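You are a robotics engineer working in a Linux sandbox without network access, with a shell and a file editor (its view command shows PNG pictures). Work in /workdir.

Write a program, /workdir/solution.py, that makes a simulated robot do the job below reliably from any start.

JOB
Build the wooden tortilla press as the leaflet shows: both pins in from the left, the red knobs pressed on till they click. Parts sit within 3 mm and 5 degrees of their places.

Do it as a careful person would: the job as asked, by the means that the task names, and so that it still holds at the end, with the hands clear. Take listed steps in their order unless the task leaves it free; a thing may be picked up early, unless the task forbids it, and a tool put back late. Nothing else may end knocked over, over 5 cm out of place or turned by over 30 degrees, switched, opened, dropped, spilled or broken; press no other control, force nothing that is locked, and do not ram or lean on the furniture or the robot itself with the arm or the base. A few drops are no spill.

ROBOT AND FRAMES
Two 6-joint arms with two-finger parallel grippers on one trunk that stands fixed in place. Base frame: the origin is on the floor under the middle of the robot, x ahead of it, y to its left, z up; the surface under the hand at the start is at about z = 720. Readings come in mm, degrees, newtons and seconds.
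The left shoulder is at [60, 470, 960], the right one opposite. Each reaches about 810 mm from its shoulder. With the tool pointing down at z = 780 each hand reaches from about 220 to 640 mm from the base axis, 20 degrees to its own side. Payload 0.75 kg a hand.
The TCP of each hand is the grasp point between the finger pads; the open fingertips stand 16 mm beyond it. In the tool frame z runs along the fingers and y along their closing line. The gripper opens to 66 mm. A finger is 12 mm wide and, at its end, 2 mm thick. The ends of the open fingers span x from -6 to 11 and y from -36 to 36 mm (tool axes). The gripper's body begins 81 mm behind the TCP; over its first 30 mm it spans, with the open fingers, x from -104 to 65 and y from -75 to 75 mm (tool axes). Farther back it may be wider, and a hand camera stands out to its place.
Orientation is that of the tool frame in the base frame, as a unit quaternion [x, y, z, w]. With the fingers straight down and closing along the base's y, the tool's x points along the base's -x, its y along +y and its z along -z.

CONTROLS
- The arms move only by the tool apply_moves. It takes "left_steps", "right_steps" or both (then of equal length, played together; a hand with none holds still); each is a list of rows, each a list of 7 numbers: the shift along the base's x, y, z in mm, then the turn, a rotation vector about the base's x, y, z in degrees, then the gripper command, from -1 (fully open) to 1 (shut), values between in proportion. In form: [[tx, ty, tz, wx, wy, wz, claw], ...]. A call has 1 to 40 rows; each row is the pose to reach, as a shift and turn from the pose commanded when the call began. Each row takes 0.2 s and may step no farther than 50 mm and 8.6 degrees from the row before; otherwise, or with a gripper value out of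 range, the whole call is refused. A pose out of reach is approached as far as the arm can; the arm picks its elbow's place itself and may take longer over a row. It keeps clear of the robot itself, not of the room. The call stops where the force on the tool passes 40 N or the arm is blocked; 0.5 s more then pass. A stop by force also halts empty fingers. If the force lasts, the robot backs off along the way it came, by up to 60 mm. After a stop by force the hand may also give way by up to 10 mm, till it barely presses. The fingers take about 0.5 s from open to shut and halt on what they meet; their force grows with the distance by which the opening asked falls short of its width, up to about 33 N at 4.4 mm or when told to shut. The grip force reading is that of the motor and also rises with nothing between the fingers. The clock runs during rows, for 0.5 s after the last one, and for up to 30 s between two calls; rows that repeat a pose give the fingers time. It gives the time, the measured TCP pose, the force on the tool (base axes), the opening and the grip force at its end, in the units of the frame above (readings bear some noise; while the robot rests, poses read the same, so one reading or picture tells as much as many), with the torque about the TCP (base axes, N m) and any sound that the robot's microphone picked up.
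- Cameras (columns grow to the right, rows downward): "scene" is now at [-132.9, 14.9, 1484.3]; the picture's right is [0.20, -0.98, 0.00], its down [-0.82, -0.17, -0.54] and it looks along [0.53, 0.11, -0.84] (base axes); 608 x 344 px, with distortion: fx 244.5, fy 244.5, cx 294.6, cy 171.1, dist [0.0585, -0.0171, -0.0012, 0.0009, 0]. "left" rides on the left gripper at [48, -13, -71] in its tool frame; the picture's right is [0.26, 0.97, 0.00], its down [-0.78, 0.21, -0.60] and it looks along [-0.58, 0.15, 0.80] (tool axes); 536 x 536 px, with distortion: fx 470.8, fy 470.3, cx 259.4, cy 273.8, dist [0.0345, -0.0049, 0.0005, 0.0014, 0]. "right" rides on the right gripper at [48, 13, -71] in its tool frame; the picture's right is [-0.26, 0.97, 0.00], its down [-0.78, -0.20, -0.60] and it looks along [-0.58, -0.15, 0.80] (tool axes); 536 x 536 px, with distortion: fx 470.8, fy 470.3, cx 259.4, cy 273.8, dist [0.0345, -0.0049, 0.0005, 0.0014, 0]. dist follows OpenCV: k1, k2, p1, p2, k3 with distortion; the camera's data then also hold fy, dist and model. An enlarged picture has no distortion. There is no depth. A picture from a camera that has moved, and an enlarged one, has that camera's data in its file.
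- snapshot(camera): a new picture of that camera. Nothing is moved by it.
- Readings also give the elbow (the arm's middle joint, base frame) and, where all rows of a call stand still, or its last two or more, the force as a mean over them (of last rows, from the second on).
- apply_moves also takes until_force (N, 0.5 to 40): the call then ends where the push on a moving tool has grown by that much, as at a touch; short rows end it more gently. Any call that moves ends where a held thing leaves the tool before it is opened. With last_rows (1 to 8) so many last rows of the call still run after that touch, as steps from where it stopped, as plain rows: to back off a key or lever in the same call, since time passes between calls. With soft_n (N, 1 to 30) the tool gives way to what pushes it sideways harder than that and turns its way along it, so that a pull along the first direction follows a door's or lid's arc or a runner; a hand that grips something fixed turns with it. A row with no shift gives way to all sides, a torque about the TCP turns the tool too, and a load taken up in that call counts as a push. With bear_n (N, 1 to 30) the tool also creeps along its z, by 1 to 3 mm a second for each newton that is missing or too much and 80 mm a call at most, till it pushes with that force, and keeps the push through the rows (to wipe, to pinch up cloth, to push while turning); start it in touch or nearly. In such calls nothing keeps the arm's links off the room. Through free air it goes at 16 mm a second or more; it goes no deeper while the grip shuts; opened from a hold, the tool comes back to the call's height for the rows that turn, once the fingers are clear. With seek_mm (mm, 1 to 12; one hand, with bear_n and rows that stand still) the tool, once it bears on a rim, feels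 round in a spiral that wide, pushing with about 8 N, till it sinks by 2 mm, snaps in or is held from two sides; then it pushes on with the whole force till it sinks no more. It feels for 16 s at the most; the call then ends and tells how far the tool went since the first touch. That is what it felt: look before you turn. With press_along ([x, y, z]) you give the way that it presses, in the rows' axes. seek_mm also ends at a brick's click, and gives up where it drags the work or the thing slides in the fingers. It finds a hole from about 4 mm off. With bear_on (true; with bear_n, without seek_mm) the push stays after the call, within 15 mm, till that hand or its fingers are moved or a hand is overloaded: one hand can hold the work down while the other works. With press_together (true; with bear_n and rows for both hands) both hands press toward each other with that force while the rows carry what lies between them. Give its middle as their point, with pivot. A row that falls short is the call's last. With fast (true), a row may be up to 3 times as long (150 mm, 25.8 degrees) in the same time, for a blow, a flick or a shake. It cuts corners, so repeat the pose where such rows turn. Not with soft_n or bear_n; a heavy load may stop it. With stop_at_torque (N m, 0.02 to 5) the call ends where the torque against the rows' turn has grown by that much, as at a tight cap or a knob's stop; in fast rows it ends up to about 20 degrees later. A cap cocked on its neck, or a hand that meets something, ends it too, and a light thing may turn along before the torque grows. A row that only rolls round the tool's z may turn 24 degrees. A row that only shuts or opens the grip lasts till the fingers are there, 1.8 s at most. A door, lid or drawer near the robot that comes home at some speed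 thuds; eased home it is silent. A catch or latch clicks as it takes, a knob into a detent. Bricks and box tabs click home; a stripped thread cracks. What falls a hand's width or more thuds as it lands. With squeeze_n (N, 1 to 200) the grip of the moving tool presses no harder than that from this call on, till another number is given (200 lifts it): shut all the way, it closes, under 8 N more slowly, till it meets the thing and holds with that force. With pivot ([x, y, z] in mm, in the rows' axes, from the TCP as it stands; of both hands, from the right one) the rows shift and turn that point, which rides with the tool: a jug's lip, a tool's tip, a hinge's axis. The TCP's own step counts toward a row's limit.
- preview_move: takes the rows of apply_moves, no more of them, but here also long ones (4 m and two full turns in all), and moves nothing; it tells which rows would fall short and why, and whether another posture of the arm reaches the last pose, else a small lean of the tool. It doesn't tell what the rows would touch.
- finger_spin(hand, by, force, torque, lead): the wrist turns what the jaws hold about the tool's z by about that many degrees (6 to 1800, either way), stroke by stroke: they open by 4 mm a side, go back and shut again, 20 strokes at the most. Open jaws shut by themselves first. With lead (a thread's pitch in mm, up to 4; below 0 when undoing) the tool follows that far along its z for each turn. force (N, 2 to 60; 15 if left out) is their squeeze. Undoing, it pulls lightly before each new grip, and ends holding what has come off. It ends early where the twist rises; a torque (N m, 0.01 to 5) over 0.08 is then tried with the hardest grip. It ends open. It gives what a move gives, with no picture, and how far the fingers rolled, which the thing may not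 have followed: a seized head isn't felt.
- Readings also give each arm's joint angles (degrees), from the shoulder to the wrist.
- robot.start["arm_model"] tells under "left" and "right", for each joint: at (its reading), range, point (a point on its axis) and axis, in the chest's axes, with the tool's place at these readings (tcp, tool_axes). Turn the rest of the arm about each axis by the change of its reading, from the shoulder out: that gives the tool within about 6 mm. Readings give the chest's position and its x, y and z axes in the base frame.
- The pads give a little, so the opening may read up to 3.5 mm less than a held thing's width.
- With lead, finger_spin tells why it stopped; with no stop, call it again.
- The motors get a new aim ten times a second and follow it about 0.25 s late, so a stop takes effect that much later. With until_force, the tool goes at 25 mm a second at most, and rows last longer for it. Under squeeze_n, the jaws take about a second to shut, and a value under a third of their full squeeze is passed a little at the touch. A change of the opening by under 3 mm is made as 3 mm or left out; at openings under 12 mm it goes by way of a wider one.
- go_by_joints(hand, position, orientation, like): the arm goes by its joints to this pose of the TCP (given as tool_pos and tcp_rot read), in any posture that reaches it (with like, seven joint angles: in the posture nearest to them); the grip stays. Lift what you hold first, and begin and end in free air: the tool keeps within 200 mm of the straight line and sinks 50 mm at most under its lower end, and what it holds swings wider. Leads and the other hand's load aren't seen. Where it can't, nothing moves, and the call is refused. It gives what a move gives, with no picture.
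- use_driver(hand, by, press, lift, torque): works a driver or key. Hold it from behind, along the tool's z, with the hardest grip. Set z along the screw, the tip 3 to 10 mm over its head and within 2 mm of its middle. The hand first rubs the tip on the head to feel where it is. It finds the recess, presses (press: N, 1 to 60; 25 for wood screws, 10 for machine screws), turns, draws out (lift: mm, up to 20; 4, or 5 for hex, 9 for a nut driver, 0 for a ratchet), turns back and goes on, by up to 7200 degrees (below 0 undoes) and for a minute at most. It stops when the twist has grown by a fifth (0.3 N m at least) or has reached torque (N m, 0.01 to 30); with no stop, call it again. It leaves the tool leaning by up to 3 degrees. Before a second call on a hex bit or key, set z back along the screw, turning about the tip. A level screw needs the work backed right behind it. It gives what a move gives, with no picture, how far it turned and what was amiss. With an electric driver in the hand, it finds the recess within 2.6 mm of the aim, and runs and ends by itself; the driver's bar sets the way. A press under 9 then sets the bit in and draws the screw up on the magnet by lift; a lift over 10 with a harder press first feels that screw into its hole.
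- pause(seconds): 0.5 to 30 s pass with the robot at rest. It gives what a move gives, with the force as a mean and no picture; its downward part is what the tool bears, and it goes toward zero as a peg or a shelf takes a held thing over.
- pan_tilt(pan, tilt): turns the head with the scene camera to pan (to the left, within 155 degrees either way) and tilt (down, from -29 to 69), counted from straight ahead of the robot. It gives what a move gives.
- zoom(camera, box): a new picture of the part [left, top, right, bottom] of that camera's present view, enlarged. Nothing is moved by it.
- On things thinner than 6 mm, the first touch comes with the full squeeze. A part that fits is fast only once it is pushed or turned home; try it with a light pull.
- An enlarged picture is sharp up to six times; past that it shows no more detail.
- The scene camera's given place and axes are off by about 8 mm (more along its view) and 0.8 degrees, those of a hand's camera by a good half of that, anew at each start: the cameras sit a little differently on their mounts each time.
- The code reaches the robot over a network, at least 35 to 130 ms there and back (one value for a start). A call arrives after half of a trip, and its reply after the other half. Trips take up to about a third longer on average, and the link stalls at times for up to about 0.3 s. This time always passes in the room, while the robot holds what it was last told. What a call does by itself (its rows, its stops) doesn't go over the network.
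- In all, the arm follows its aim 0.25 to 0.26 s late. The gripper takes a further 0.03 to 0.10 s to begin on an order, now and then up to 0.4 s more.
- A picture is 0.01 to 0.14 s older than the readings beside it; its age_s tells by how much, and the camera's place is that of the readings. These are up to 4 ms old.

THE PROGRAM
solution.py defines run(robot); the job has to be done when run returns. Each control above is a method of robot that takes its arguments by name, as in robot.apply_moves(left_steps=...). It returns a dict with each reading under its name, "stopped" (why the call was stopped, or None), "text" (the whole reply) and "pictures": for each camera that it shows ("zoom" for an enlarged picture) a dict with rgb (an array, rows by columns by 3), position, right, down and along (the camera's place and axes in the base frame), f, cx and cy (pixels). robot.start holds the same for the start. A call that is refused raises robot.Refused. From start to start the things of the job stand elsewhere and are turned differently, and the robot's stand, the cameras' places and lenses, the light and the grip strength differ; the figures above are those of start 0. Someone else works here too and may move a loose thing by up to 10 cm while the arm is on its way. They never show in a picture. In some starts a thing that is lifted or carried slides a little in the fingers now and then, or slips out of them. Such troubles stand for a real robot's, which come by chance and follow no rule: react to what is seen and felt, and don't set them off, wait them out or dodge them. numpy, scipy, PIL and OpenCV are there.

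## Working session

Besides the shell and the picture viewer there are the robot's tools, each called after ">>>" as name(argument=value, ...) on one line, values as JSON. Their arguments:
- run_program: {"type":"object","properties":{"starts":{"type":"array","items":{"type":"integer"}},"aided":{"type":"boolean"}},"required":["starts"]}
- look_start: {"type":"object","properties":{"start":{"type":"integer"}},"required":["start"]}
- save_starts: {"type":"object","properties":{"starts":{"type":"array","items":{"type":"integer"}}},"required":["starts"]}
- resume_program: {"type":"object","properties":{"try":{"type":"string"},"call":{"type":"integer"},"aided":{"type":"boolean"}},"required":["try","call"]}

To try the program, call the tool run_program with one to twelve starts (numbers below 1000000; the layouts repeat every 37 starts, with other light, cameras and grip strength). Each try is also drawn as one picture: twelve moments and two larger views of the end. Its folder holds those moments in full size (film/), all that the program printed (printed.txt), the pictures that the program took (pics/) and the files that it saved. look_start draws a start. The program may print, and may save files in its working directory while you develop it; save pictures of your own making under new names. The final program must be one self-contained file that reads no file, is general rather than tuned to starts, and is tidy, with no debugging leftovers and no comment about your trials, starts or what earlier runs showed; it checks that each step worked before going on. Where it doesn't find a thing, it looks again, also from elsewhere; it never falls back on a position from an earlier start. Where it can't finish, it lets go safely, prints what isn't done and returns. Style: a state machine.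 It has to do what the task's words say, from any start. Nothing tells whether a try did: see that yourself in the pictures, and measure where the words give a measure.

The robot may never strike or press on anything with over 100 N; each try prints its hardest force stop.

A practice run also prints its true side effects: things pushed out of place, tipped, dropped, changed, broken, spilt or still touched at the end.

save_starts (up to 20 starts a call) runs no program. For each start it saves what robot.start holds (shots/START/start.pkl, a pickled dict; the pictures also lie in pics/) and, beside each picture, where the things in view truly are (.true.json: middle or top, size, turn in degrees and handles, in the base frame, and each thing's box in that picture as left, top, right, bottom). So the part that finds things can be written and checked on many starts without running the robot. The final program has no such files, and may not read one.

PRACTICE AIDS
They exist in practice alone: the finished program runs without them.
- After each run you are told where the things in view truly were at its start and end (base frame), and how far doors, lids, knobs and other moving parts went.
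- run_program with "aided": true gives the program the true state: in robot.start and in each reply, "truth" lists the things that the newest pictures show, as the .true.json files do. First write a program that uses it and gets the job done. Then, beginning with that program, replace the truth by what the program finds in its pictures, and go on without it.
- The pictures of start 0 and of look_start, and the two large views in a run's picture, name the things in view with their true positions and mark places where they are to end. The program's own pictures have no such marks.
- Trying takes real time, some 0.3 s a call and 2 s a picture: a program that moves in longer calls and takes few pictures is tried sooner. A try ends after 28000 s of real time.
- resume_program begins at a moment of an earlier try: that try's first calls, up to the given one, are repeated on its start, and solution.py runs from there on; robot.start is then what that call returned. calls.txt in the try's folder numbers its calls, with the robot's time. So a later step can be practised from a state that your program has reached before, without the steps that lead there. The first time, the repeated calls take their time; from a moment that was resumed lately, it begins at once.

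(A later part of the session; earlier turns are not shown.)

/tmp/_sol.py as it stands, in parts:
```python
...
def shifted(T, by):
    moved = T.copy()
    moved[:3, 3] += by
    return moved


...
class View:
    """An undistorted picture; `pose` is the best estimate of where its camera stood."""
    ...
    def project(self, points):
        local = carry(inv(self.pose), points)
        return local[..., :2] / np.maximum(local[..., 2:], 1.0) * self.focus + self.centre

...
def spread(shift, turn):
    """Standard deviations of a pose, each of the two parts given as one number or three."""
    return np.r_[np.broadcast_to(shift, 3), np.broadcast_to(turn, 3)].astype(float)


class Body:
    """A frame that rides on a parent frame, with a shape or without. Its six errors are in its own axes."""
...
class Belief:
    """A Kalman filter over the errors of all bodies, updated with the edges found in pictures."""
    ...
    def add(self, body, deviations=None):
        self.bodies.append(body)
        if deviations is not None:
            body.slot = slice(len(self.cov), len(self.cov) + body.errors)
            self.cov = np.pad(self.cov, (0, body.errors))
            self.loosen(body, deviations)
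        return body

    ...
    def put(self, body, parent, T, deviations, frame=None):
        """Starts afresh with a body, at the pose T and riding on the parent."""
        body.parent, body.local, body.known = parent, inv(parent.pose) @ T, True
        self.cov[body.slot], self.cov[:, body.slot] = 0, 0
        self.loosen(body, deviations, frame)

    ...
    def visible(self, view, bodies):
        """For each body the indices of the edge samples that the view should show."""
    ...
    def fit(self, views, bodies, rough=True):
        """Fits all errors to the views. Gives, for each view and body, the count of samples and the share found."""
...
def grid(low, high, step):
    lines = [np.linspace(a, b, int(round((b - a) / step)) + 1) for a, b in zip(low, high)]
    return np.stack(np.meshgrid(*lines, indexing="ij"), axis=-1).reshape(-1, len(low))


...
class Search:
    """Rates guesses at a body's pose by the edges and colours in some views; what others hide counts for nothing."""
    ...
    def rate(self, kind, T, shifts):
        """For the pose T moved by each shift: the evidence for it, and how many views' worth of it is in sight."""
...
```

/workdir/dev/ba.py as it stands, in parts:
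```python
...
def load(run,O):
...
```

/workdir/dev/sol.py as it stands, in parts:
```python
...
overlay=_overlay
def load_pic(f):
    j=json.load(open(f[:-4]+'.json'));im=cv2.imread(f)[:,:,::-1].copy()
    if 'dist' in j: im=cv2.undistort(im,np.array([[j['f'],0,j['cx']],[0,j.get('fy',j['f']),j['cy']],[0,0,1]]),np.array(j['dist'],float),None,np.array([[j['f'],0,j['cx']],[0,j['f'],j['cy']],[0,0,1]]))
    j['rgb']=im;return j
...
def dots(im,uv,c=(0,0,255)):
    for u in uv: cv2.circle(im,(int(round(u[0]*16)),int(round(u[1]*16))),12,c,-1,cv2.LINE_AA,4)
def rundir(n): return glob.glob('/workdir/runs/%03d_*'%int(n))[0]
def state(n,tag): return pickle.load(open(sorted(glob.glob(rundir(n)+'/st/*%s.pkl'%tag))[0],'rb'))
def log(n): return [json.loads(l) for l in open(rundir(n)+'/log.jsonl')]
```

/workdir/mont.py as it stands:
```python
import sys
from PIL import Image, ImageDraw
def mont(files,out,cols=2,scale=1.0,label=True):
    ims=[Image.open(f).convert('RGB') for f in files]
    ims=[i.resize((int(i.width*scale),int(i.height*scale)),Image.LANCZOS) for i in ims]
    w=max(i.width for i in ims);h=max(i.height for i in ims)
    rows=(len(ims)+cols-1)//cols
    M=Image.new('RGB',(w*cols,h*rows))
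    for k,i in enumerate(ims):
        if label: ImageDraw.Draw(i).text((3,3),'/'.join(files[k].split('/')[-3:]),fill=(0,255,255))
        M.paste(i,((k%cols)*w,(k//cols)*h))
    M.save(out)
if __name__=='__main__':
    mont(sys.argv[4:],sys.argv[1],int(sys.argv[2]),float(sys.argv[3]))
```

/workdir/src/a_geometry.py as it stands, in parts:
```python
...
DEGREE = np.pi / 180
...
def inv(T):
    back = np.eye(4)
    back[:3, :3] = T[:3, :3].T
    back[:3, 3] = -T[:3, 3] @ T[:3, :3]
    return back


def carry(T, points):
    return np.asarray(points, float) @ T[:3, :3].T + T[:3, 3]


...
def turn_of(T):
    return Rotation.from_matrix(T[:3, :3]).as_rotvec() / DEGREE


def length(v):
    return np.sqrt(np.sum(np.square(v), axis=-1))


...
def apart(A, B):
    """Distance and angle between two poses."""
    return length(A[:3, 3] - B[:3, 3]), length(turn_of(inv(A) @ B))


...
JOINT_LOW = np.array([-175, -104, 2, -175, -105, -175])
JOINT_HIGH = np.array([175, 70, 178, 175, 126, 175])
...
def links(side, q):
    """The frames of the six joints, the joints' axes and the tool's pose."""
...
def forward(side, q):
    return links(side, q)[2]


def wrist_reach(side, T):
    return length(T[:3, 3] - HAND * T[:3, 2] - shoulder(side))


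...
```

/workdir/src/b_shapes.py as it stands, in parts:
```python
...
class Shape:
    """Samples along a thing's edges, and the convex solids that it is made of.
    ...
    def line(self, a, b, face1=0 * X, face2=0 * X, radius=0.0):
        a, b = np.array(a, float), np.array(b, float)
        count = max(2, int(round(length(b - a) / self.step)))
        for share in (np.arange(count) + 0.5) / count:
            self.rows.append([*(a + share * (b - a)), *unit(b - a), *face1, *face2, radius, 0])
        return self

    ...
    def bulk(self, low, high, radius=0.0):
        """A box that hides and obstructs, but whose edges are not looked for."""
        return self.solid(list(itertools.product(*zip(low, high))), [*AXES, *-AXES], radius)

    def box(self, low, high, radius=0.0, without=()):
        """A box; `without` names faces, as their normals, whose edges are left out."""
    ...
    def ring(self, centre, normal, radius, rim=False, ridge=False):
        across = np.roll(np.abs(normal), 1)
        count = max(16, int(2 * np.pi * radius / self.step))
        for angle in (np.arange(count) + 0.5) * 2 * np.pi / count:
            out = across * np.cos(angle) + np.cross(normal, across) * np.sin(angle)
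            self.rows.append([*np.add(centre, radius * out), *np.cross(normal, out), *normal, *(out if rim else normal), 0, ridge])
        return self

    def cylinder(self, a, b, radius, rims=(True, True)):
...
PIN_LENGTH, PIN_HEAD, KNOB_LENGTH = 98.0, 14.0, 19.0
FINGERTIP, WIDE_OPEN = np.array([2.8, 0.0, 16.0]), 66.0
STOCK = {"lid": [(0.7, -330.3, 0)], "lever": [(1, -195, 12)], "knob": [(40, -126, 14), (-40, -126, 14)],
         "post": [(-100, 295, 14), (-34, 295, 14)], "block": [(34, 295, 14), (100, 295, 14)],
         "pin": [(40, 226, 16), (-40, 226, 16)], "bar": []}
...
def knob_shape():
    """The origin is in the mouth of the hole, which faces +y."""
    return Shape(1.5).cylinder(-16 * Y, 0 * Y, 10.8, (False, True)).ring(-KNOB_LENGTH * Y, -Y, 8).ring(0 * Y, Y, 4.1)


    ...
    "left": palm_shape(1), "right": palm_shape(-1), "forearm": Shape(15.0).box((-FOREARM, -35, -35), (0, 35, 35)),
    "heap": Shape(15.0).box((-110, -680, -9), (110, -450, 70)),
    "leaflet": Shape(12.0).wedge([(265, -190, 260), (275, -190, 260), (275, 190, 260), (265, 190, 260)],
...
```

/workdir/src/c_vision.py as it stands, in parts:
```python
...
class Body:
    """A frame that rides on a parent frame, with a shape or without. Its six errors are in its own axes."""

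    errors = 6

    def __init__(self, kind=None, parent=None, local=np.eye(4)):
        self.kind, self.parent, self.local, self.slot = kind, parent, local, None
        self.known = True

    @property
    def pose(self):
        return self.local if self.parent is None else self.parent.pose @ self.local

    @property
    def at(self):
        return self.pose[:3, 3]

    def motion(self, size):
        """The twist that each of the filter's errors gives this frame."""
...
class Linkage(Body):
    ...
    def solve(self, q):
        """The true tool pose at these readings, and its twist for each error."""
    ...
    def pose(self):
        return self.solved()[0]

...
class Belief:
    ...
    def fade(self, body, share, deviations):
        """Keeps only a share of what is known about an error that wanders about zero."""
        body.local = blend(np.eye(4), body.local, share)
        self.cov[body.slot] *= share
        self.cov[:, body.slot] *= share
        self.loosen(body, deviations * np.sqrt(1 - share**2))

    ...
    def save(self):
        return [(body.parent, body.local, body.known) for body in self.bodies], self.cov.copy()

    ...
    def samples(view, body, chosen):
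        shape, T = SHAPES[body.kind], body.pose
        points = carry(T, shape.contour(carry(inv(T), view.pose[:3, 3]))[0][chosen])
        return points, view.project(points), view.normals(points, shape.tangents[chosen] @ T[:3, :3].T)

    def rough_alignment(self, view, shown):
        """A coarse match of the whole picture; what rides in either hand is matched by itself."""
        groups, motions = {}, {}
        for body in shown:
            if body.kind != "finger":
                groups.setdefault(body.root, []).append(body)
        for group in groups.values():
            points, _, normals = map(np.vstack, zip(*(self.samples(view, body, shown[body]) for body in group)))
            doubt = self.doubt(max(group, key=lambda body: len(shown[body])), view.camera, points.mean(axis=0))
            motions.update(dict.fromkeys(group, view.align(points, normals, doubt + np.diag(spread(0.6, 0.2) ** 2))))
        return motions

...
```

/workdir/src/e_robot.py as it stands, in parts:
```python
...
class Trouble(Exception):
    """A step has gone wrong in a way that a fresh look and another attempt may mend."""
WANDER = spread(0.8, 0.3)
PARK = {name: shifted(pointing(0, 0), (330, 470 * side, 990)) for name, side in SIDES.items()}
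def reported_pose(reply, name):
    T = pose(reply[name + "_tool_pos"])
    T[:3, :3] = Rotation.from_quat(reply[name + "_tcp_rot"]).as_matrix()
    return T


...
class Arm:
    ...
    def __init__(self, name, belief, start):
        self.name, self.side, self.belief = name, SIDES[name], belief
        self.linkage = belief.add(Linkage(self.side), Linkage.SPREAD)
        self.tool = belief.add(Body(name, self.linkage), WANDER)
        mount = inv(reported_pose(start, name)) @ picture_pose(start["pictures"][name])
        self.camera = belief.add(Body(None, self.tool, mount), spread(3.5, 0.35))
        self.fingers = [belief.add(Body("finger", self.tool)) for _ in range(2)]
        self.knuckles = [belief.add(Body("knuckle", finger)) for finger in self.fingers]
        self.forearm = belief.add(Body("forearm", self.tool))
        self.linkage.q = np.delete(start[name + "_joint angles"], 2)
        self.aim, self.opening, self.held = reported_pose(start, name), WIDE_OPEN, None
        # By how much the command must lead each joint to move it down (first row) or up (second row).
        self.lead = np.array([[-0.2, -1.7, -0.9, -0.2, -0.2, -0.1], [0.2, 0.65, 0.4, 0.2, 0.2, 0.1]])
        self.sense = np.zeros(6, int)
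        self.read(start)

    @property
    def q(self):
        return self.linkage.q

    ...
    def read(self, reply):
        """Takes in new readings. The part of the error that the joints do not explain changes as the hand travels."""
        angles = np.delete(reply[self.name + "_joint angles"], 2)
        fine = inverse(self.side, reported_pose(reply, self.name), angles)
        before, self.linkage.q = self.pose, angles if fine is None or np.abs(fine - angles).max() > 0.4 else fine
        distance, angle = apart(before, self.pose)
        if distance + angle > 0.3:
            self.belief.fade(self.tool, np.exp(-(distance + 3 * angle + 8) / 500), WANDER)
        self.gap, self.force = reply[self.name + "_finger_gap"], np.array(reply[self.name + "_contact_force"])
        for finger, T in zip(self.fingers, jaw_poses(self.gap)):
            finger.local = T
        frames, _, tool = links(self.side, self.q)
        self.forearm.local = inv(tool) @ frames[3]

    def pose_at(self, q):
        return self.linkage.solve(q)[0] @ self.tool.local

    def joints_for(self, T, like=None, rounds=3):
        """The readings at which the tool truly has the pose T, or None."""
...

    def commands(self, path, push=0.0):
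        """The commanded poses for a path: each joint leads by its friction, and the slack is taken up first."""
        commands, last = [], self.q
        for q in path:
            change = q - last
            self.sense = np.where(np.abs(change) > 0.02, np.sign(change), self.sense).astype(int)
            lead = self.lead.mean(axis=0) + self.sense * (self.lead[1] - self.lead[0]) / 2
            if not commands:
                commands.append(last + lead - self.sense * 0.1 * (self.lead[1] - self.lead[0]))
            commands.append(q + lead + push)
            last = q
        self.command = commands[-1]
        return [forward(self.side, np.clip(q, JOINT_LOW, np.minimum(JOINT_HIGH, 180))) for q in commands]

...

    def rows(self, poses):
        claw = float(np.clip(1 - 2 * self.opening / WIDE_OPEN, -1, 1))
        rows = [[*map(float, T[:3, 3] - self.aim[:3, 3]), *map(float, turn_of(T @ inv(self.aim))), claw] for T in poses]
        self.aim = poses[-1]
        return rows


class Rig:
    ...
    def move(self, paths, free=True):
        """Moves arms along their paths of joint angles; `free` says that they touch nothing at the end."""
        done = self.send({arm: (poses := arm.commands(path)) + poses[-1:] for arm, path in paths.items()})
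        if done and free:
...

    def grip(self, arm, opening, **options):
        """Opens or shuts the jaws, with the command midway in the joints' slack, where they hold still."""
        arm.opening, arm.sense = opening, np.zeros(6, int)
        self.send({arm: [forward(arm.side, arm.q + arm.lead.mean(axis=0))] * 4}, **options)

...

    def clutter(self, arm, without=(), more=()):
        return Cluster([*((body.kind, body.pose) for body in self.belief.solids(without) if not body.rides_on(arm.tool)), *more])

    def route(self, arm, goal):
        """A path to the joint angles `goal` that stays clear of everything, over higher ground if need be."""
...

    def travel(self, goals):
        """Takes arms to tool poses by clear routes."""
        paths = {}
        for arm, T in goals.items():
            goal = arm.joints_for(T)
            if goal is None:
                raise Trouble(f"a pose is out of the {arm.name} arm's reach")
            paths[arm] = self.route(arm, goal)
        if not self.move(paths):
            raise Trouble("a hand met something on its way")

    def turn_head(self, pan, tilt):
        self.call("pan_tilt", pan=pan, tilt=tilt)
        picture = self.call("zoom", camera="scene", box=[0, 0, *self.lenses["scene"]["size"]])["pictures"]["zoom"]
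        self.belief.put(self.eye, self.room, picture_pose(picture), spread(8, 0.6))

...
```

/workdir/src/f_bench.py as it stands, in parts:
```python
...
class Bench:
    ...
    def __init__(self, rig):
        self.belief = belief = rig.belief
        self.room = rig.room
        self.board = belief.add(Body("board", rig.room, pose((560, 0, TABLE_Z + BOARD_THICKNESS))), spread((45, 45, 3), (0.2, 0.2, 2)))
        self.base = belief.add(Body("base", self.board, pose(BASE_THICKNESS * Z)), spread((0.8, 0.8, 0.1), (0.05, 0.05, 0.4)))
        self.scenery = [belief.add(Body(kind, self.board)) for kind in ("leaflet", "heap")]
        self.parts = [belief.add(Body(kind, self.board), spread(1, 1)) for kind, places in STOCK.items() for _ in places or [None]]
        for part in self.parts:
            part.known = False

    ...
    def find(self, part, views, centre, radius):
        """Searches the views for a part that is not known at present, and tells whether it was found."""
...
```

View /workdir/m.png

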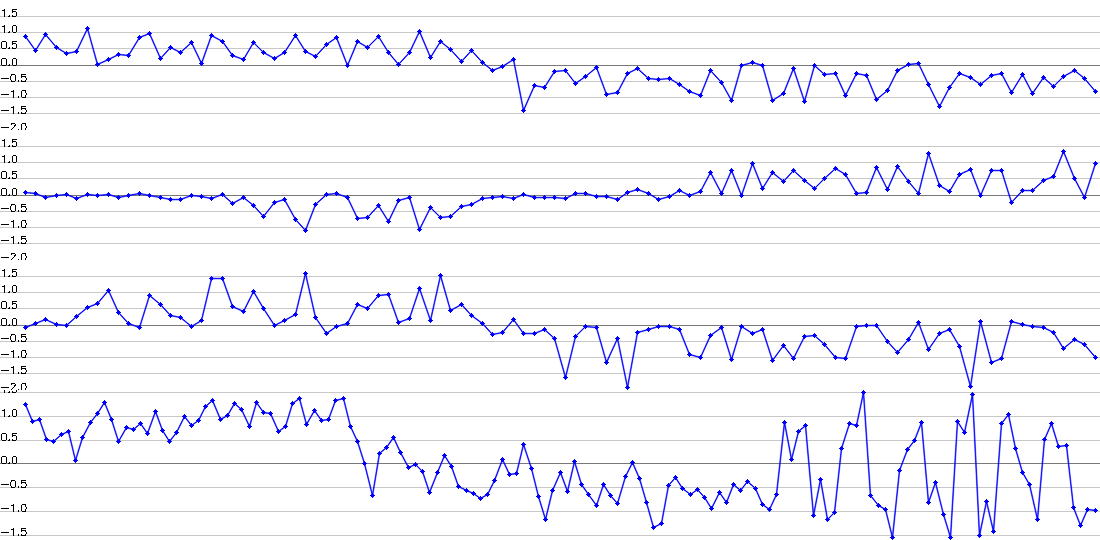

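```bash
cd /workdir; python3 - <<'E'
def sub(f,a,b):
    s=open(f).read(); assert s.count(a)==1,(f,a,s.count(a)); open(f,'w').write(s.replace(a,b))
def cut(f,a,b,new):
    s=open(f).read(); i=s.index(a); j=s.index(b,i); open(f,'w').write(s[:i]+new+s[j:])
f='src/a_geometry.py'
sub(f,'''def wrist_reach(side, T):''','''def jacobian(side, q, point):
    """The shift (mm) of a point that rides on the tool, and the tool's turn, for each degree of each joint."""
    frames, axes, _ = links(side, q)
    return np.vstack([np.cross(axes, point - frames[:, :3, 3]).T * DEGREE, axes.T])


def wrist_reach(side, T):''')
f='src/c_vision.py'
sub(f,'''            if body.kind != "finger":
                groups.setdefault(body.root, []).append(body)
        for group in groups.values():
            points, _, normals = map(np.vstack, zip(*(self.samples(view, body, shown[body]) for body in group)))
''','''            leader = body
            while leader.parent is not None and (leader.slot is None or np.diag(self.cov)[leader.slot].max() < 2):
                leader = leader.parent
            if body.kind != "finger":
                groups.setdefault(leader, []).append(body)
        for group in groups.values():
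            points, _, normals = map(np.vstack, zip(*(self.samples(view, body, shown[body]) for body in group)))
''')
sub(f,'what rides in either hand is matched by itself.','what rides in a hand or is much in doubt is matched by itself.')
f='src/e_robot.py'
cut(f,'        self.linkage.q = np.delete(start','    @property\n    def q','''        self.linkage.q = np.delete(start[name + "_joint angles"], 2)
        self.aim, self.opening, self.held = reported_pose(start, name), WIDE_OPEN, None
        # For each joint: by how much the command must lead it to move it down or up, and the covariance of the two.
        self.lead = np.array([[-0.17, 0.15], [-2.1, -0.2], [-0.65, 0.2], [-0.2, 0.15], [-0.35, 0.15], [-0.15, 0.15]])
        self.lead_doubt = np.zeros((6, 2, 2))
        self.command, self.sense = self.q, np.zeros(6, int)
        self.unsettle(1.0)
        self.read(start)

''')
cut(f,'        angles = np.delete(reply','        self.gap, self.force','''        angles, reported = np.delete(reply[self.name + "_joint angles"], 2), reported_pose(reply, self.name)
        rounded, weights = forward(self.side, angles), np.array([0.6, 0.6, 0.6, 0.7, 0.7, 0.7])
        miss = np.r_[reported[:3, 3] - rounded[:3, 3], turn_of(reported @ inv(rounded))] * weights
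        J = jacobian(self.side, angles, reported[:3, 3]) * weights[:, None]
        before, self.linkage.q = self.pose, angles + np.linalg.solve(J.T @ J + np.eye(6), J.T @ miss)
        distance, angle = apart(before, self.pose)
        if distance + angle > 0.5:
            self.belief.fade(self.tool, np.exp(-(distance + 3 * angle + 4) / 500), WANDER)
            self.unsettle((distance + 3 * angle) / 400)
''')
cut(f,'    def commands(self, path','    def rows(self','''    def correction(self, T, nose, slack):
        """A short path that brings `nose`, a point in the tool's axes, to its place at the pose T.

        The wrist's joints move in jerks, so they stay where they are unless they are off by more than `slack`.
        """
        goal = self.joints_for(T, self.q)
        if goal is None:
            raise Trouble(f"a pose is out of the {self.name} arm's reach")
        goal[3:] = np.where(np.abs(goal - self.q)[3:] > slack, goal[3:], self.q[3:])
        for _ in range(2):
            point = carry(self.pose_at(goal), nose)
            J = jacobian(self.side, goal, point)[:3, :3]
            goal[:3] += np.linalg.solve(J, carry(T, nose) - point)
        goal[:3] = np.where(np.abs(goal - self.q)[:3] * length(J.T) > 0.3, goal[:3], self.q[:3])
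        count = int(apart(self.pose, self.pose_at(goal))[0] / 4) + 1
        return [self.q + (goal - self.q) * (k + 1) / count for k in range(count)]

    def commands(self, path):
        """The commanded poses for a path. A joint that moves is led by its friction, after its slack is taken up."""
        commands, last, self.sense = [], self.q, np.zeros(6, int)
        middle, half = self.lead.mean(axis=1), (self.lead[:, 1] - self.lead[:, 0]) / 2
        for q in path:
            self.sense = np.where(np.abs(q - last) > 0.005, np.sign(q - last), self.sense).astype(int)
            if not commands:
                commands.append(last + middle + 0.8 * self.sense * half)
            commands.append(q + middle + self.sense * half)
            last = q
        self.command = commands[-1]
        return [forward(self.side, np.clip(q, JOINT_LOW, JOINT_HIGH)) for q in commands]

    def unsettle(self, share):
        """The joints' leads change with the posture and the load."""
        self.lead_doubt += np.array([0.06, 0.6, 0.4, 0.08, 0.15, 0.05])[:, None, None] ** 2 * min(share, 1) * [[1, 0.5], [0.5, 1]]

    def learn(self):
        """After a move in free air, each joint that moved has stopped where its lead just fails to move it on."""
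        for joint in np.flatnonzero(self.sense):
            way, doubt = int(self.sense[joint] > 0), self.lead_doubt[joint]
            gain = doubt[way] / (doubt[way, way] + (0.08, 0.12, 0.14, 0.25, 0.25, 0.25)[joint] ** 2)
            self.lead[joint] += gain * np.clip(self.command[joint] - self.q[joint] - self.lead[joint, way], -1.5, 1.5)
            self.lead[joint].sort()
            doubt -= np.outer(gain, doubt[way])
        self.unsettle(0.01)

''')
cut(f,'    def grip(self, arm','    def clutter(self','''    def grip(self, arm, opening):
        """Opens or shuts the jaws while the arm holds still."""
        arm.opening = opening
        self.move({arm: [arm.q] * 2})

    def follow(self, arm, *poses, step=12.0):
        """Moves the tool through free air along straight lines."""
        if not self.move({arm: arm.line(*poses, step=step)}):
            raise Trouble(f"the {arm.name} hand met something")

    def settle(self, arm, T, nose=FINGERTIP, tolerance=1.0, way=0 * Z):
        """Brings a point of the tool to its place at the pose T; errors along `way` count less."""
        if apart(arm.pose, T)[0] > 12:
            self.follow(arm, T)
        for turn in range(9):
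            miss, slack = carry(T, nose) - carry(arm.pose, nose), (0.3 + 0.3 * tolerance) * (1 + turn / 3)
            path = arm.correction(T, nose, slack)
            if length(miss - 0.7 * (miss @ way) * way) < tolerance * (1 + turn / 8) and np.all(path[-1][3:] == arm.q[3:]):
                break
            if not self.move({arm: path}):
                raise Trouble(f"the {arm.name} hand met something")

''')
cut(f,'    def travel(self, goals)','    def turn_head','''    def travel(self, arm, T):
        """Takes the tool to a pose by a clear route."""
        goal = arm.joints_for(T)
        if goal is None:
            raise Trouble(f"a pose is out of the {arm.name} arm's reach")
        if not self.move({arm: self.route(arm, goal)}):
            raise Trouble(f"the {arm.name} hand met something on its way")

    def park(self, arm):
        if apart(arm.pose, PARK[arm.name])[0] > 40:
            self.travel(arm, PARK[arm.name])

''')
f='src/b_shapes.py'
sub(f,'"heap": Shape(15.0).box((-110, -680, -9), (110, -450, 70))','"shirt": Shape(15.0).box((-110, -650, -9), (110, -450, 70))')
sub('src/f_bench.py','("leaflet", "heap")','("leaflet", "shirt")')
E
cat > dev/fnd.py <<'E'
from sol import *
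def truthy(truth,kind,p):
    c=[t for t in truth if kind in t['name'].split()[-1]]
    if not c: return None
    t=min(c,key=lambda t:length(np.array(t['centre'])-p));return (p-t['centre']).round(1),t['yaw'],t['tilt']
ims=[]
for tag in sys.argv[2:]:
    job,views,truth=state(sys.argv[1],tag);bench=job.bench
    off=bench.board.at-([t for t in truth if 'base' in t['name']][0]['centre']-np.array([0,0,14]))
    for part in bench.parts:
        if (tag=='find0')!=(part.kind in('lid','lever','knob')): continue
        t=time.time();c=carry(bench.board.pose,np.mean(STOCK[part.kind],axis=0) if part.kind in('lid','lever','knob','pin') else (30,370,0))
        ok=bench.find(part,views,c,60 if part.kind in('lid','lever','knob','pin') else 180)
        print(tag,part.kind,ok,'%.1f s'%(time.time()-t),*((truthy(truth,part.kind,part.middle-off),part.pose[2,:3],np.arctan2(part.pose[1,0],part.pose[0,0])/DEGREE) if ok else ()))
    ims+=[overlay(job.rig.belief,v,bench.things) for v in views]
save('/workdir/m.png',ims,min(3,len(ims)))
E
cd dev; python3 fnd.py 10 find0 find1 find2
```

```text
Traceback (most recent call last):
  File "/workdir/dev/fnd.py", line 13, in <module>
    ok=bench.find(part,views,c,60 if part.kind in('lid','lever','knob','pin') else 180)
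  File "/tmp/_sol.py", line 1271, in find
    search, judge = Search(belief, views, (), coarse), Search(belief, views, (), 1.2)
                    ~~~~~~^^^^^^^^^^^^^^^^^^^^^^^^^^^
  File "/tmp/_sol.py", line 749, in __init__
    self.depths = {view: self.depth_map(belief, view, without) for view in views}
                         ~~~~~~~~~~~~~~^^^^^^^^^^^^^^^^^^^^^^^
  File "/tmp/_sol.py", line 759, in depth_map
    depth = np.minimum(depth, SHAPES[body.kind].cast(camera[:3, 3], rays @ camera[:3, :3].T))
                              ~~~~~~^^^^^^^^^^^
KeyError: 'heap'
```

```bash
cd /workdir/dev; echo "SHAPES['heap']=SHAPES['shirt']" >> sol.py; python3 fnd.py 10 find0 find1 find2
```

```text
find0 lid True 5.0 s (array([-0.2, -0.2, -0. ]), -90.0, 0) [0. 0. 1.] -0.2098951115819811
find0 lever True 3.1 s (array([-0.9,  0.5,  3.2]), -90.0, 0) [-0.02  1.    0.01] -0.6629090393893514
find0 knob True 0.8 s (array([ 3.4,  2.8, -2.2]), -93.0, 89) [ 0.   -0.02  1.  ] -0.8805538131619537
find0 knob True 0.7 s (array([ 3.1,  0.7, -0.9]), -94.0, 89) [ 0.   -0.01  1.  ] -0.2724782596905659
find1 post True 5.3 s (array([2. , 0.5, 0.2]), 70.0, 0) [-0.  0.  1.] 160.01699642294562
find1 post True 5.4 s (array([ 2.5,  0.1, -0. ]), -90.0, 0) [ 0. -0.  1.] 0.15056379267971948
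find1 block True 5.6 s (array([ 2. , -1.2, -0.2]), -5.0, 0) [-0.   -0.02  1.  ] 85.18223367319135
find1 block True 5.1 s (array([ 2.6, -0.2, -0.3]), -90.0, 0) [0.01 0.   1.  ] -0.6042093102458699
find1 pin True 1.3 s (array([-1.3,  0.7, -3.7]), -2.0, 90) [0.   0.06 1.  ] -3.65919284832817
find1 pin True 1.3 s (array([ 11.4,   7. , -13.7]), -2.0, 90) [-0.01  0.14  0.99] 10.858501570174472
find1 bar True 0.9 s (array([ 3.7,  0.1, -0.7]), -104.0, 0) [-0.   -0.01  1.  ] 164.92987057645524
find2 post True 5.9 s (array([ 2.6,  0.3, -0.2]), -90.0, 0) [ 0.01 -0.    1.  ] -0.3335876937652818
find2 post True 5.6 s (array([ 65.2, 132.8, -49. ]), -90.0, 0) [ 0.99  0.1  -0.06] -138.96435462409218
find2 block True 5.2 s (array([ 2.2, -1.2, -0.3]), -5.0, 0) [-0.   -0.02  1.  ] 85.33040415779257
find2 block True 4.8 s (array([ 2.6, -0.1, -0.2]), -90.0, 0) [0. 0. 1.] -0.14473310820492072
find2 pin True 1.3 s (array([ 8.4,  3.5, -7.8]), -2.0, 90) [-0.01  0.13  0.99] 6.388203265062977
find2 pin True 1.2 s (array([  5. ,   4.2, -10.9]), -2.0, 90) [-0.    0.09  1.  ] 5.190352070080321
find2 bar False 0.8 s
```

View /workdir/m.png

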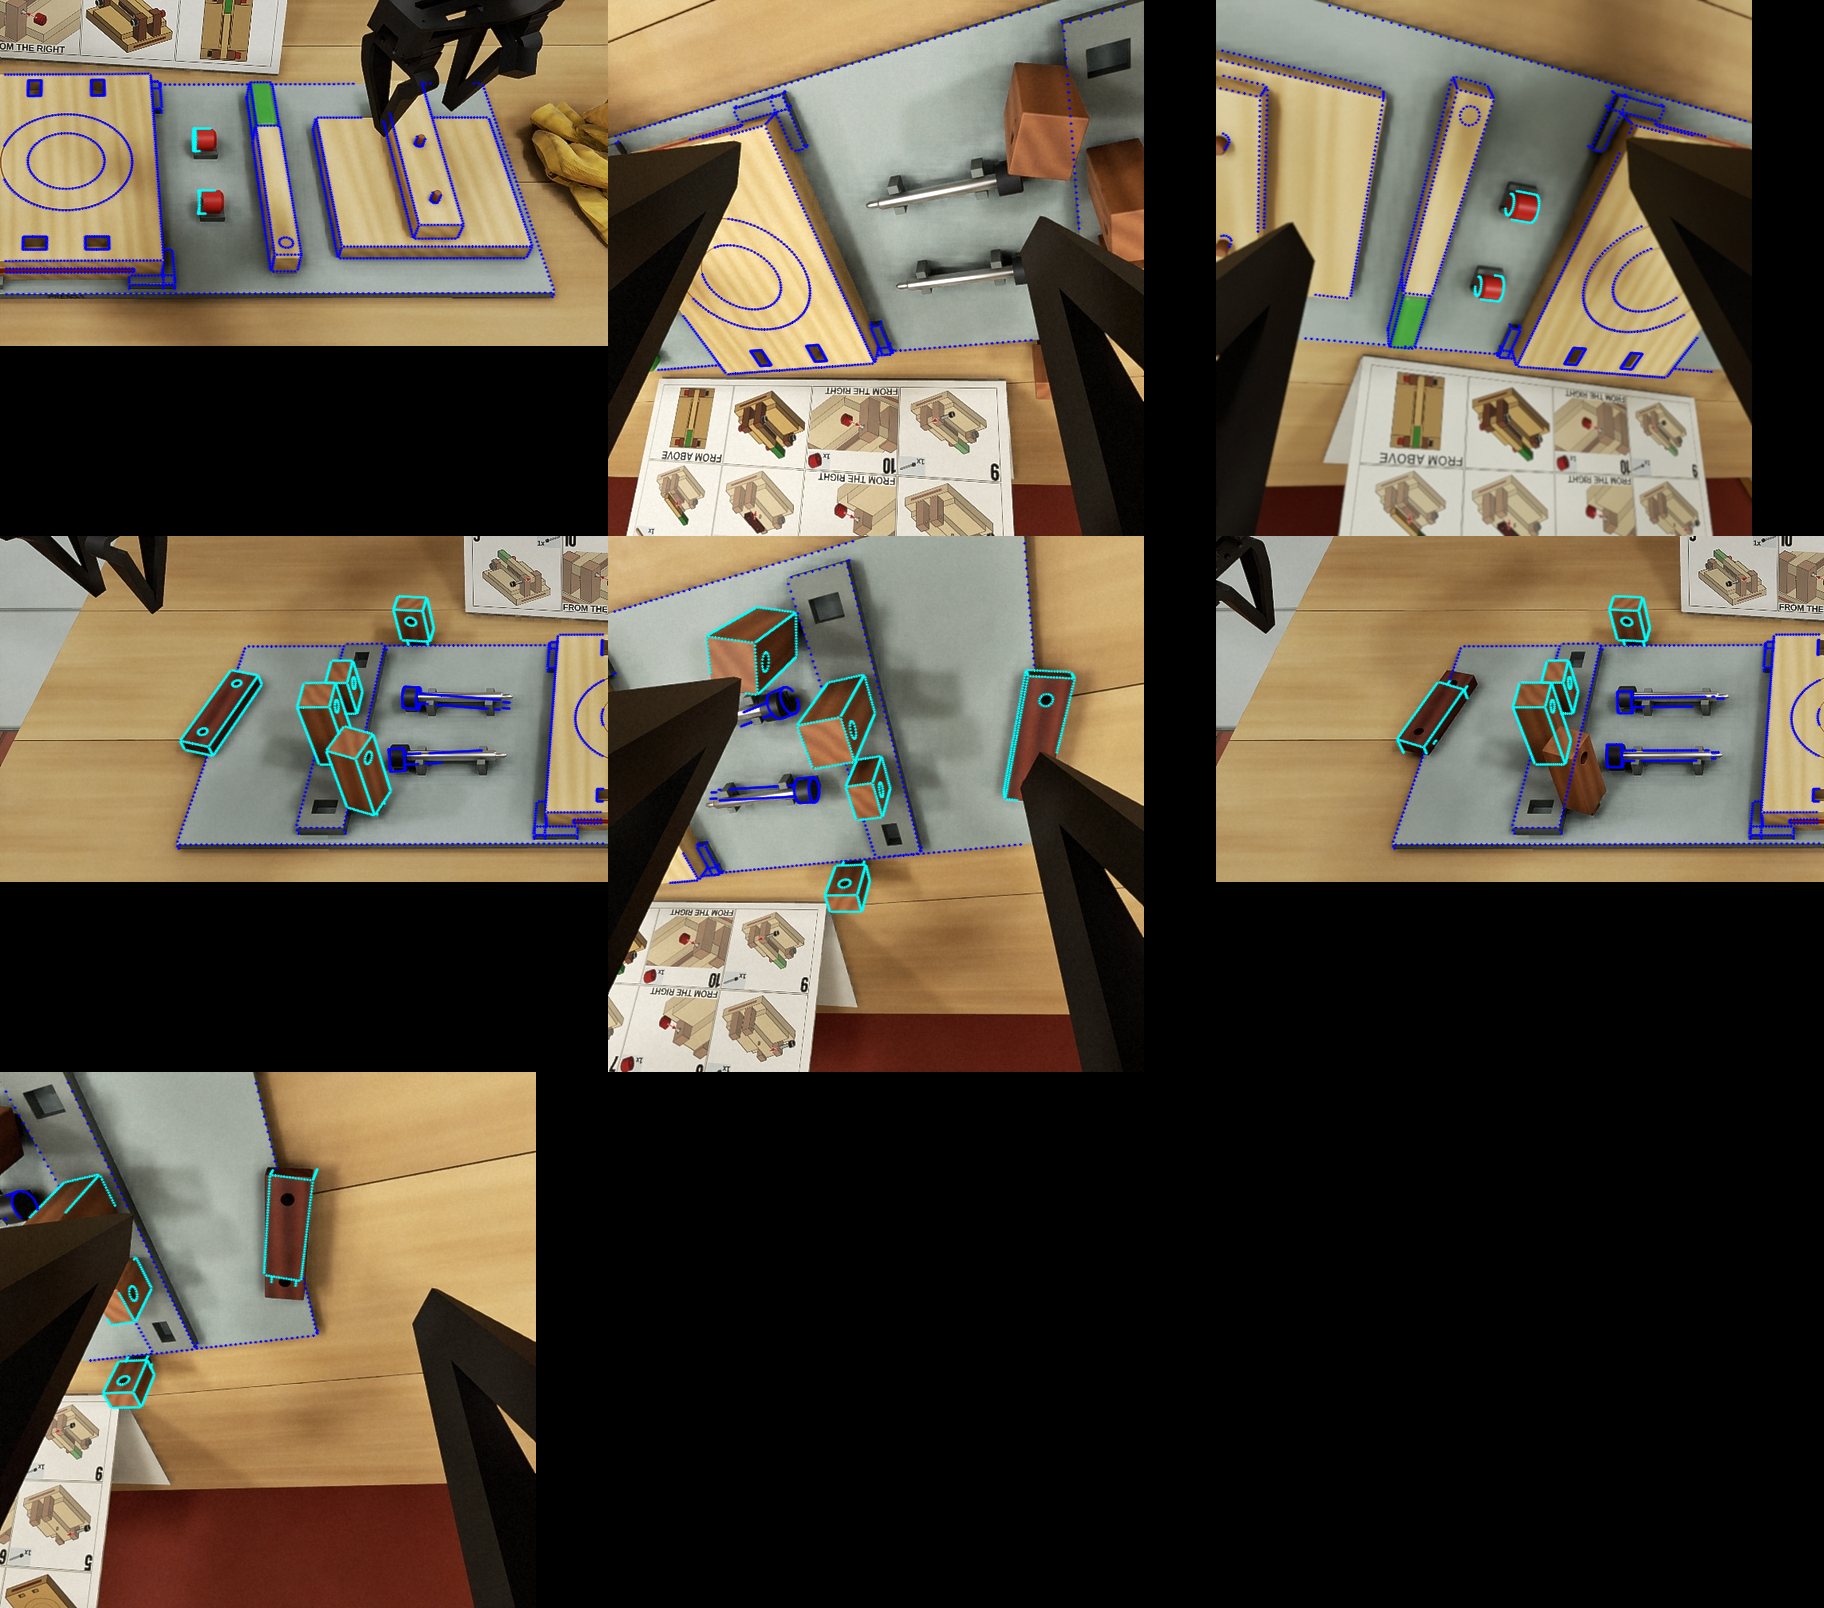

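```bash
cd /workdir; python3 mont.py m.png 3 1.0 runs/010_start1/pics/022_zoom.png runs/010_start1/pics/023_zoom.png runs/010_start1/pics/025_zoom.png
```

```text
(no output)
```

View /workdir/m.png

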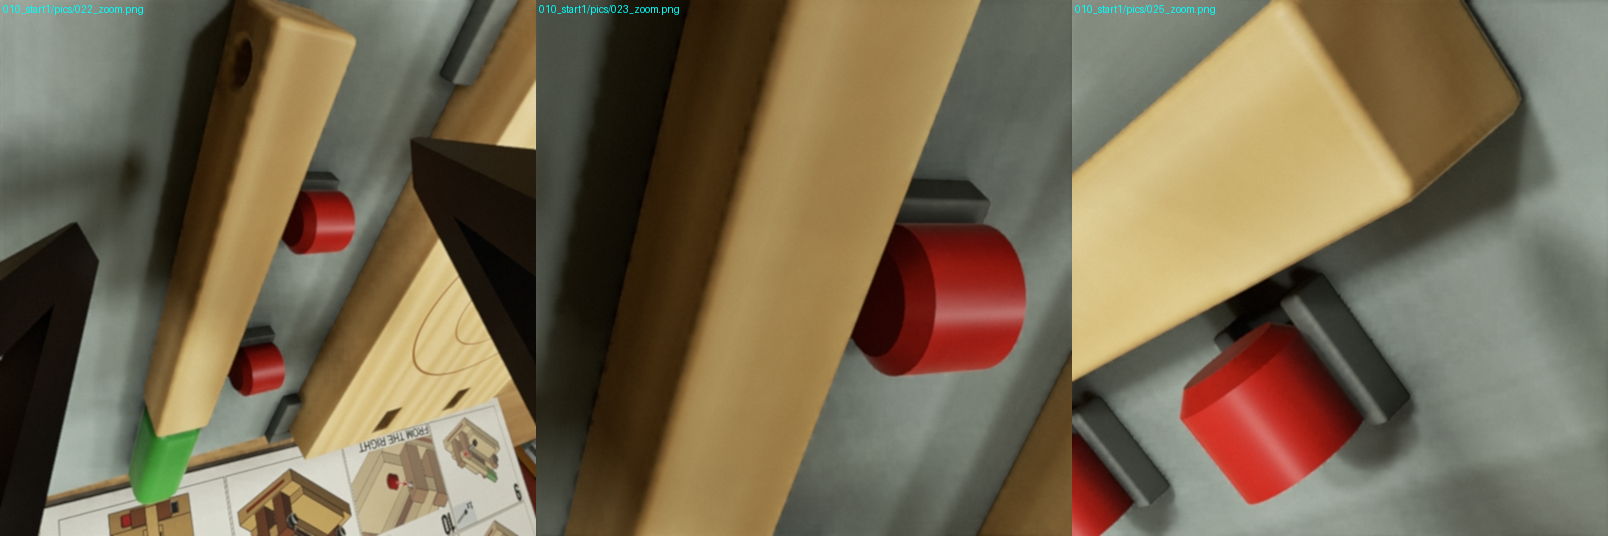

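```bash
cd /workdir; python3 - <<'E'
def sub(f,a,b):
    s=open(f).read(); assert s.count(a)==1,(f,a,s.count(a)); open(f,'w').write(s.replace(a,b))
sub('src/b_shapes.py','''    return Shape(1.5).cylinder(-16 * Y, 0 * Y, 10.8, (False, True)).ring(-KNOB_LENGTH * Y, -Y, 8).ring(0 * Y, Y, 4.1)''',
'''    shape = Shape(1.5).cylinder(-16 * Y, 0 * Y, 11).ring(-KNOB_LENGTH * Y, -Y, 8, rim=True).ring(0 * Y, Y, 4.1)
    return shape.bulk((-5.5, -KNOB_LENGTH, -5.5), (5.5, -16, 5.5))''')
E
cd dev; cat > a2.py <<'E'
from sol import *
job,views,truth=state(10,'find2');L=log(10);arm=job.rig.right
zs=[d for d in L if d['name']=='zoom']
ims=[]
for f,n in (('023',-2),('025',-1)):
    p=load_pic(rundir(10)+'/pics/%s_zoom.png'%f)
    T=np.array(zs[n]['arms']['right']['true'])@arm.camera.local
    b=Belief();room=Body();cam=b.add(Body(None,room,T),spread(5,.05))
    knob=b.add(Body('knob',room,job.bench.board.pose@pose((-40,-125.5,14))),spread(.01,(.3,.01,1)))
    v=View(p,cam);v.pose=T
    s=Search(b,[v],[knob],2);sh=grid((-10,)*3,(10,)*3,1.);m=s.rate('knob',knob.pose,sh)[0];cam.local=shifted(T,-sh[m.argmax()])
    print(b.fit([v],[knob],rough=False).values(),sh[m.argmax()])
    im=overlay(b,v,[knob])
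    K=inv(knob.pose)@v.pose
    def hit(u,ax,val):
        r=K[:3,:3]@np.r_[(np.array(u)-v.centre)/v.focus,1];return K[:3,3]+r*(val-K[ax,3])/r[ax]
    if f=='025':
        a=hit((1410-1072,398),2,-14);c=hit((1325-1072,272),2,-14);print('foot',a,c)
        print('top',hit((1378-1072,425),0,a[0]),hit((1295-1072,288),0,a[0]))
        z=hit((1378-1072,425),0,a[0])[2];print('inner',hit((1279-1072,302),2,z),'back',hit((1214-1072,335),2,z),hit((1224-1072,346),2,z))
    else: print([hit(u,2,z) for z in(-7,-4) for u in((972-536,180),(989-536,199))])
    ims.append(im)
save('/workdir/m.png',ims)
E
python3 a2.py; python3 - <<'E'
import json
for t in json.load(open('/workdir/shots/1/pics/000_scene.true.json')):
    if t['name'] in('red knob','steel pin'): print(t)
E
```

```text
dict_values([(119, np.float32(0.22364686))]) [-6. 10. 10.]
[array([-12.92,  -2.17,  -7.  ]), array([-10.12,   2.17,  -7.  ]), array([-14.4 ,  -4.77,  -4.  ]), array([-11.68,  -0.54,  -4.  ])]
dict_values([(79, np.float32(0.2986692))]) [10.  9. 10.]
foot [ -4.74   3.2  -14.  ] [ -6.55 -20.26 -14.  ]
top [-4.74  2.72 -6.25] [ -4.74 -21.14  -9.15]
inner [ -3.4  -20.96  -6.25] back [ 17.8  -21.82  -6.25] [ 17.41 -19.45  -6.25]Traceback (most recent call last):
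  File "<stdin>", line 3, in <module>
TypeError: string indices must be integers, not 'str'
```

View /workdir/m.png

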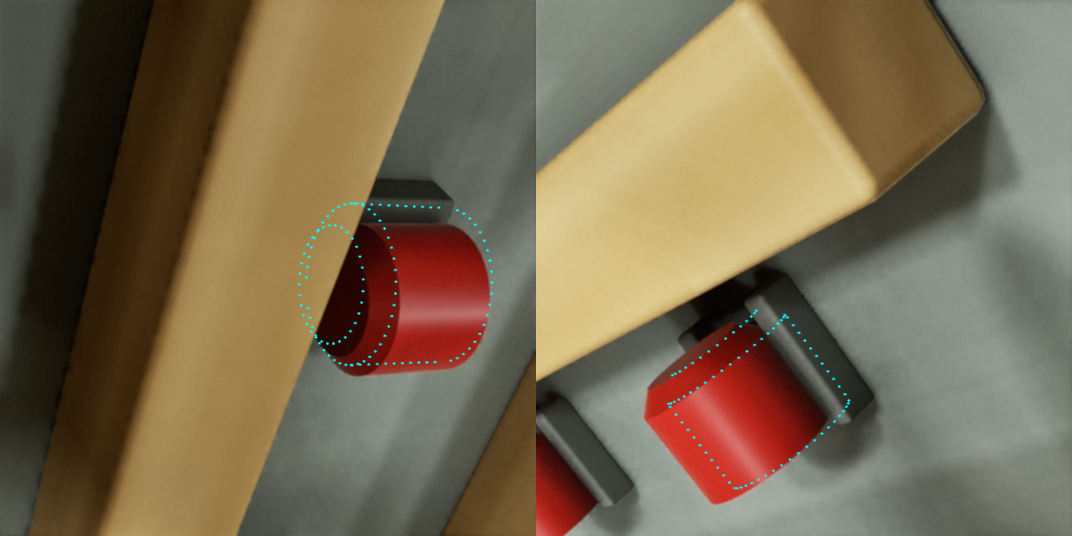

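```bash
cd /workdir/dev; sed -i 's/sh=grid((-10,)\*3,(10,)\*3,1.)/sh=grid((-28,)*3,(28,)*3,1.5)/' a2.py; python3 a2.py; python3 - <<'E'
import json
for t in json.load(open('/workdir/shots/1/pics/000_scene.true.json'))['things']:
    if t['name'] in('red knob','steel pin'): print(t)
E
```

```text
dict_values([(119, np.float32(0.29913828))]) [ 6.81 24.97 -3.78]
[array([-18.5 ,  -5.02,  -7.  ]), array([-15.31,  -0.21,  -7.  ]), array([-20.02,  -7.61,  -4.  ]), array([-16.9 ,  -2.91,  -4.  ])]
dict_values([(93, np.float32(0.75880957))]) [ 5.3   8.32 17.41]
foot [-10.8    1.94 -14.  ] [-12.16 -20.47 -14.  ]
top [-10.8    1.47  -6.6 ] [-10.8  -21.32  -9.11]
inner [ -9.15 -21.09  -6.6 ] back [ 11.08 -21.57  -6.6 ] [ 10.68 -19.31  -6.6 ]
{'name': 'steel pin', 'centre': [625.0, 194.0, 745.0], 'size': [22.0, 22.0, 112.0], 'yaw': -2.0, 'tilt': 90, 'foot_top_z': [734.0, 756.0], 'box': [211, 136, 242, 142]}
{'name': 'steel pin', 'centre': [545.0, 194.0, 745.0], 'size': [22.0, 22.0, 112.0], 'yaw': -2.0, 'tilt': 90, 'foot_top_z': [734.0, 756.0], 'box': [209, 153, 241, 159]}
{'name': 'red knob', 'centre': [625.0, -125.0, 743.0], 'size': [22.0, 22.0, 19.0], 'yaw': -94.0, 'tilt': 89, 'foot_top_z': [732.0, 754.0], 'box': [311, 131, 317, 137]}
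{'name': 'red knob', 'centre': [545.0, -125.0, 743.0], 'size': [22.0, 22.0, 19.0], 'yaw': -93.0, 'tilt': 89, 'foot_top_z': [732.0, 754.0], 'box': [314, 146, 320, 153]}
```

View /workdir/m.png

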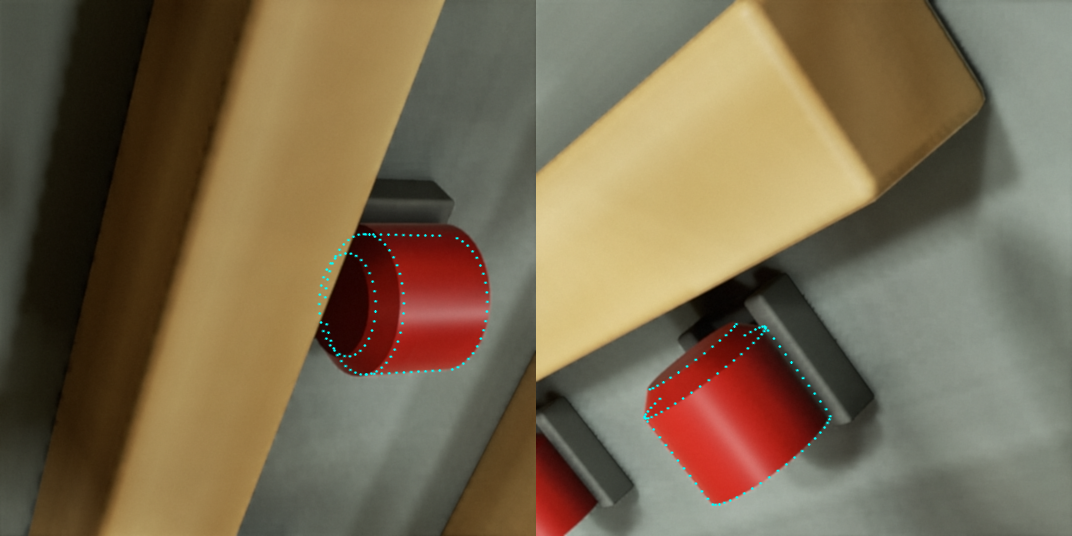

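```bash
cd /workdir/dev; cat > a2.py <<'E'
from sol import *
ims=[]
for tag in('find0','find1'):
    job,views,truth=state(10,tag);bench=job.bench;b=job.rig.belief
    pins=[p for p in bench.parts if p.kind=='pin']
    for p,at in zip(pins,STOCK['pin']): b.put(p,bench.board,bench.board.pose@pose(at),spread(.7,.5))
    v=views[1] if tag=='find0' else views[0]
    print(b.fit([v],pins,rough=False).values())
    c=v.project(carry(bench.board.pose,(0,190,16))).astype(int);k=4 if tag=='find0' else 5;h=(110,75) if tag=='find0' else (80,60)
    crop=cv2.resize(v.rgb[c[1]-h[1]:c[1]+h[1],c[0]-h[0]:c[0]+h[0]],None,fx=k,fy=k,interpolation=cv2.INTER_CUBIC)
    for p,ch in b.visible(v,pins).items(): dots(crop,(b.samples(v,p,ch)[1]-c+h+.5)*k-.5,(255,0,0))
    ims.append(crop)
save('/workdir/m.png',ims)
E
python3 a2.py
```

```text
dict_values([(140, np.float32(0.949631)), (178, np.float32(0.76670563))])
dict_values([(191, np.float32(0.9136096)), (192, np.float32(0.7875746))])
```

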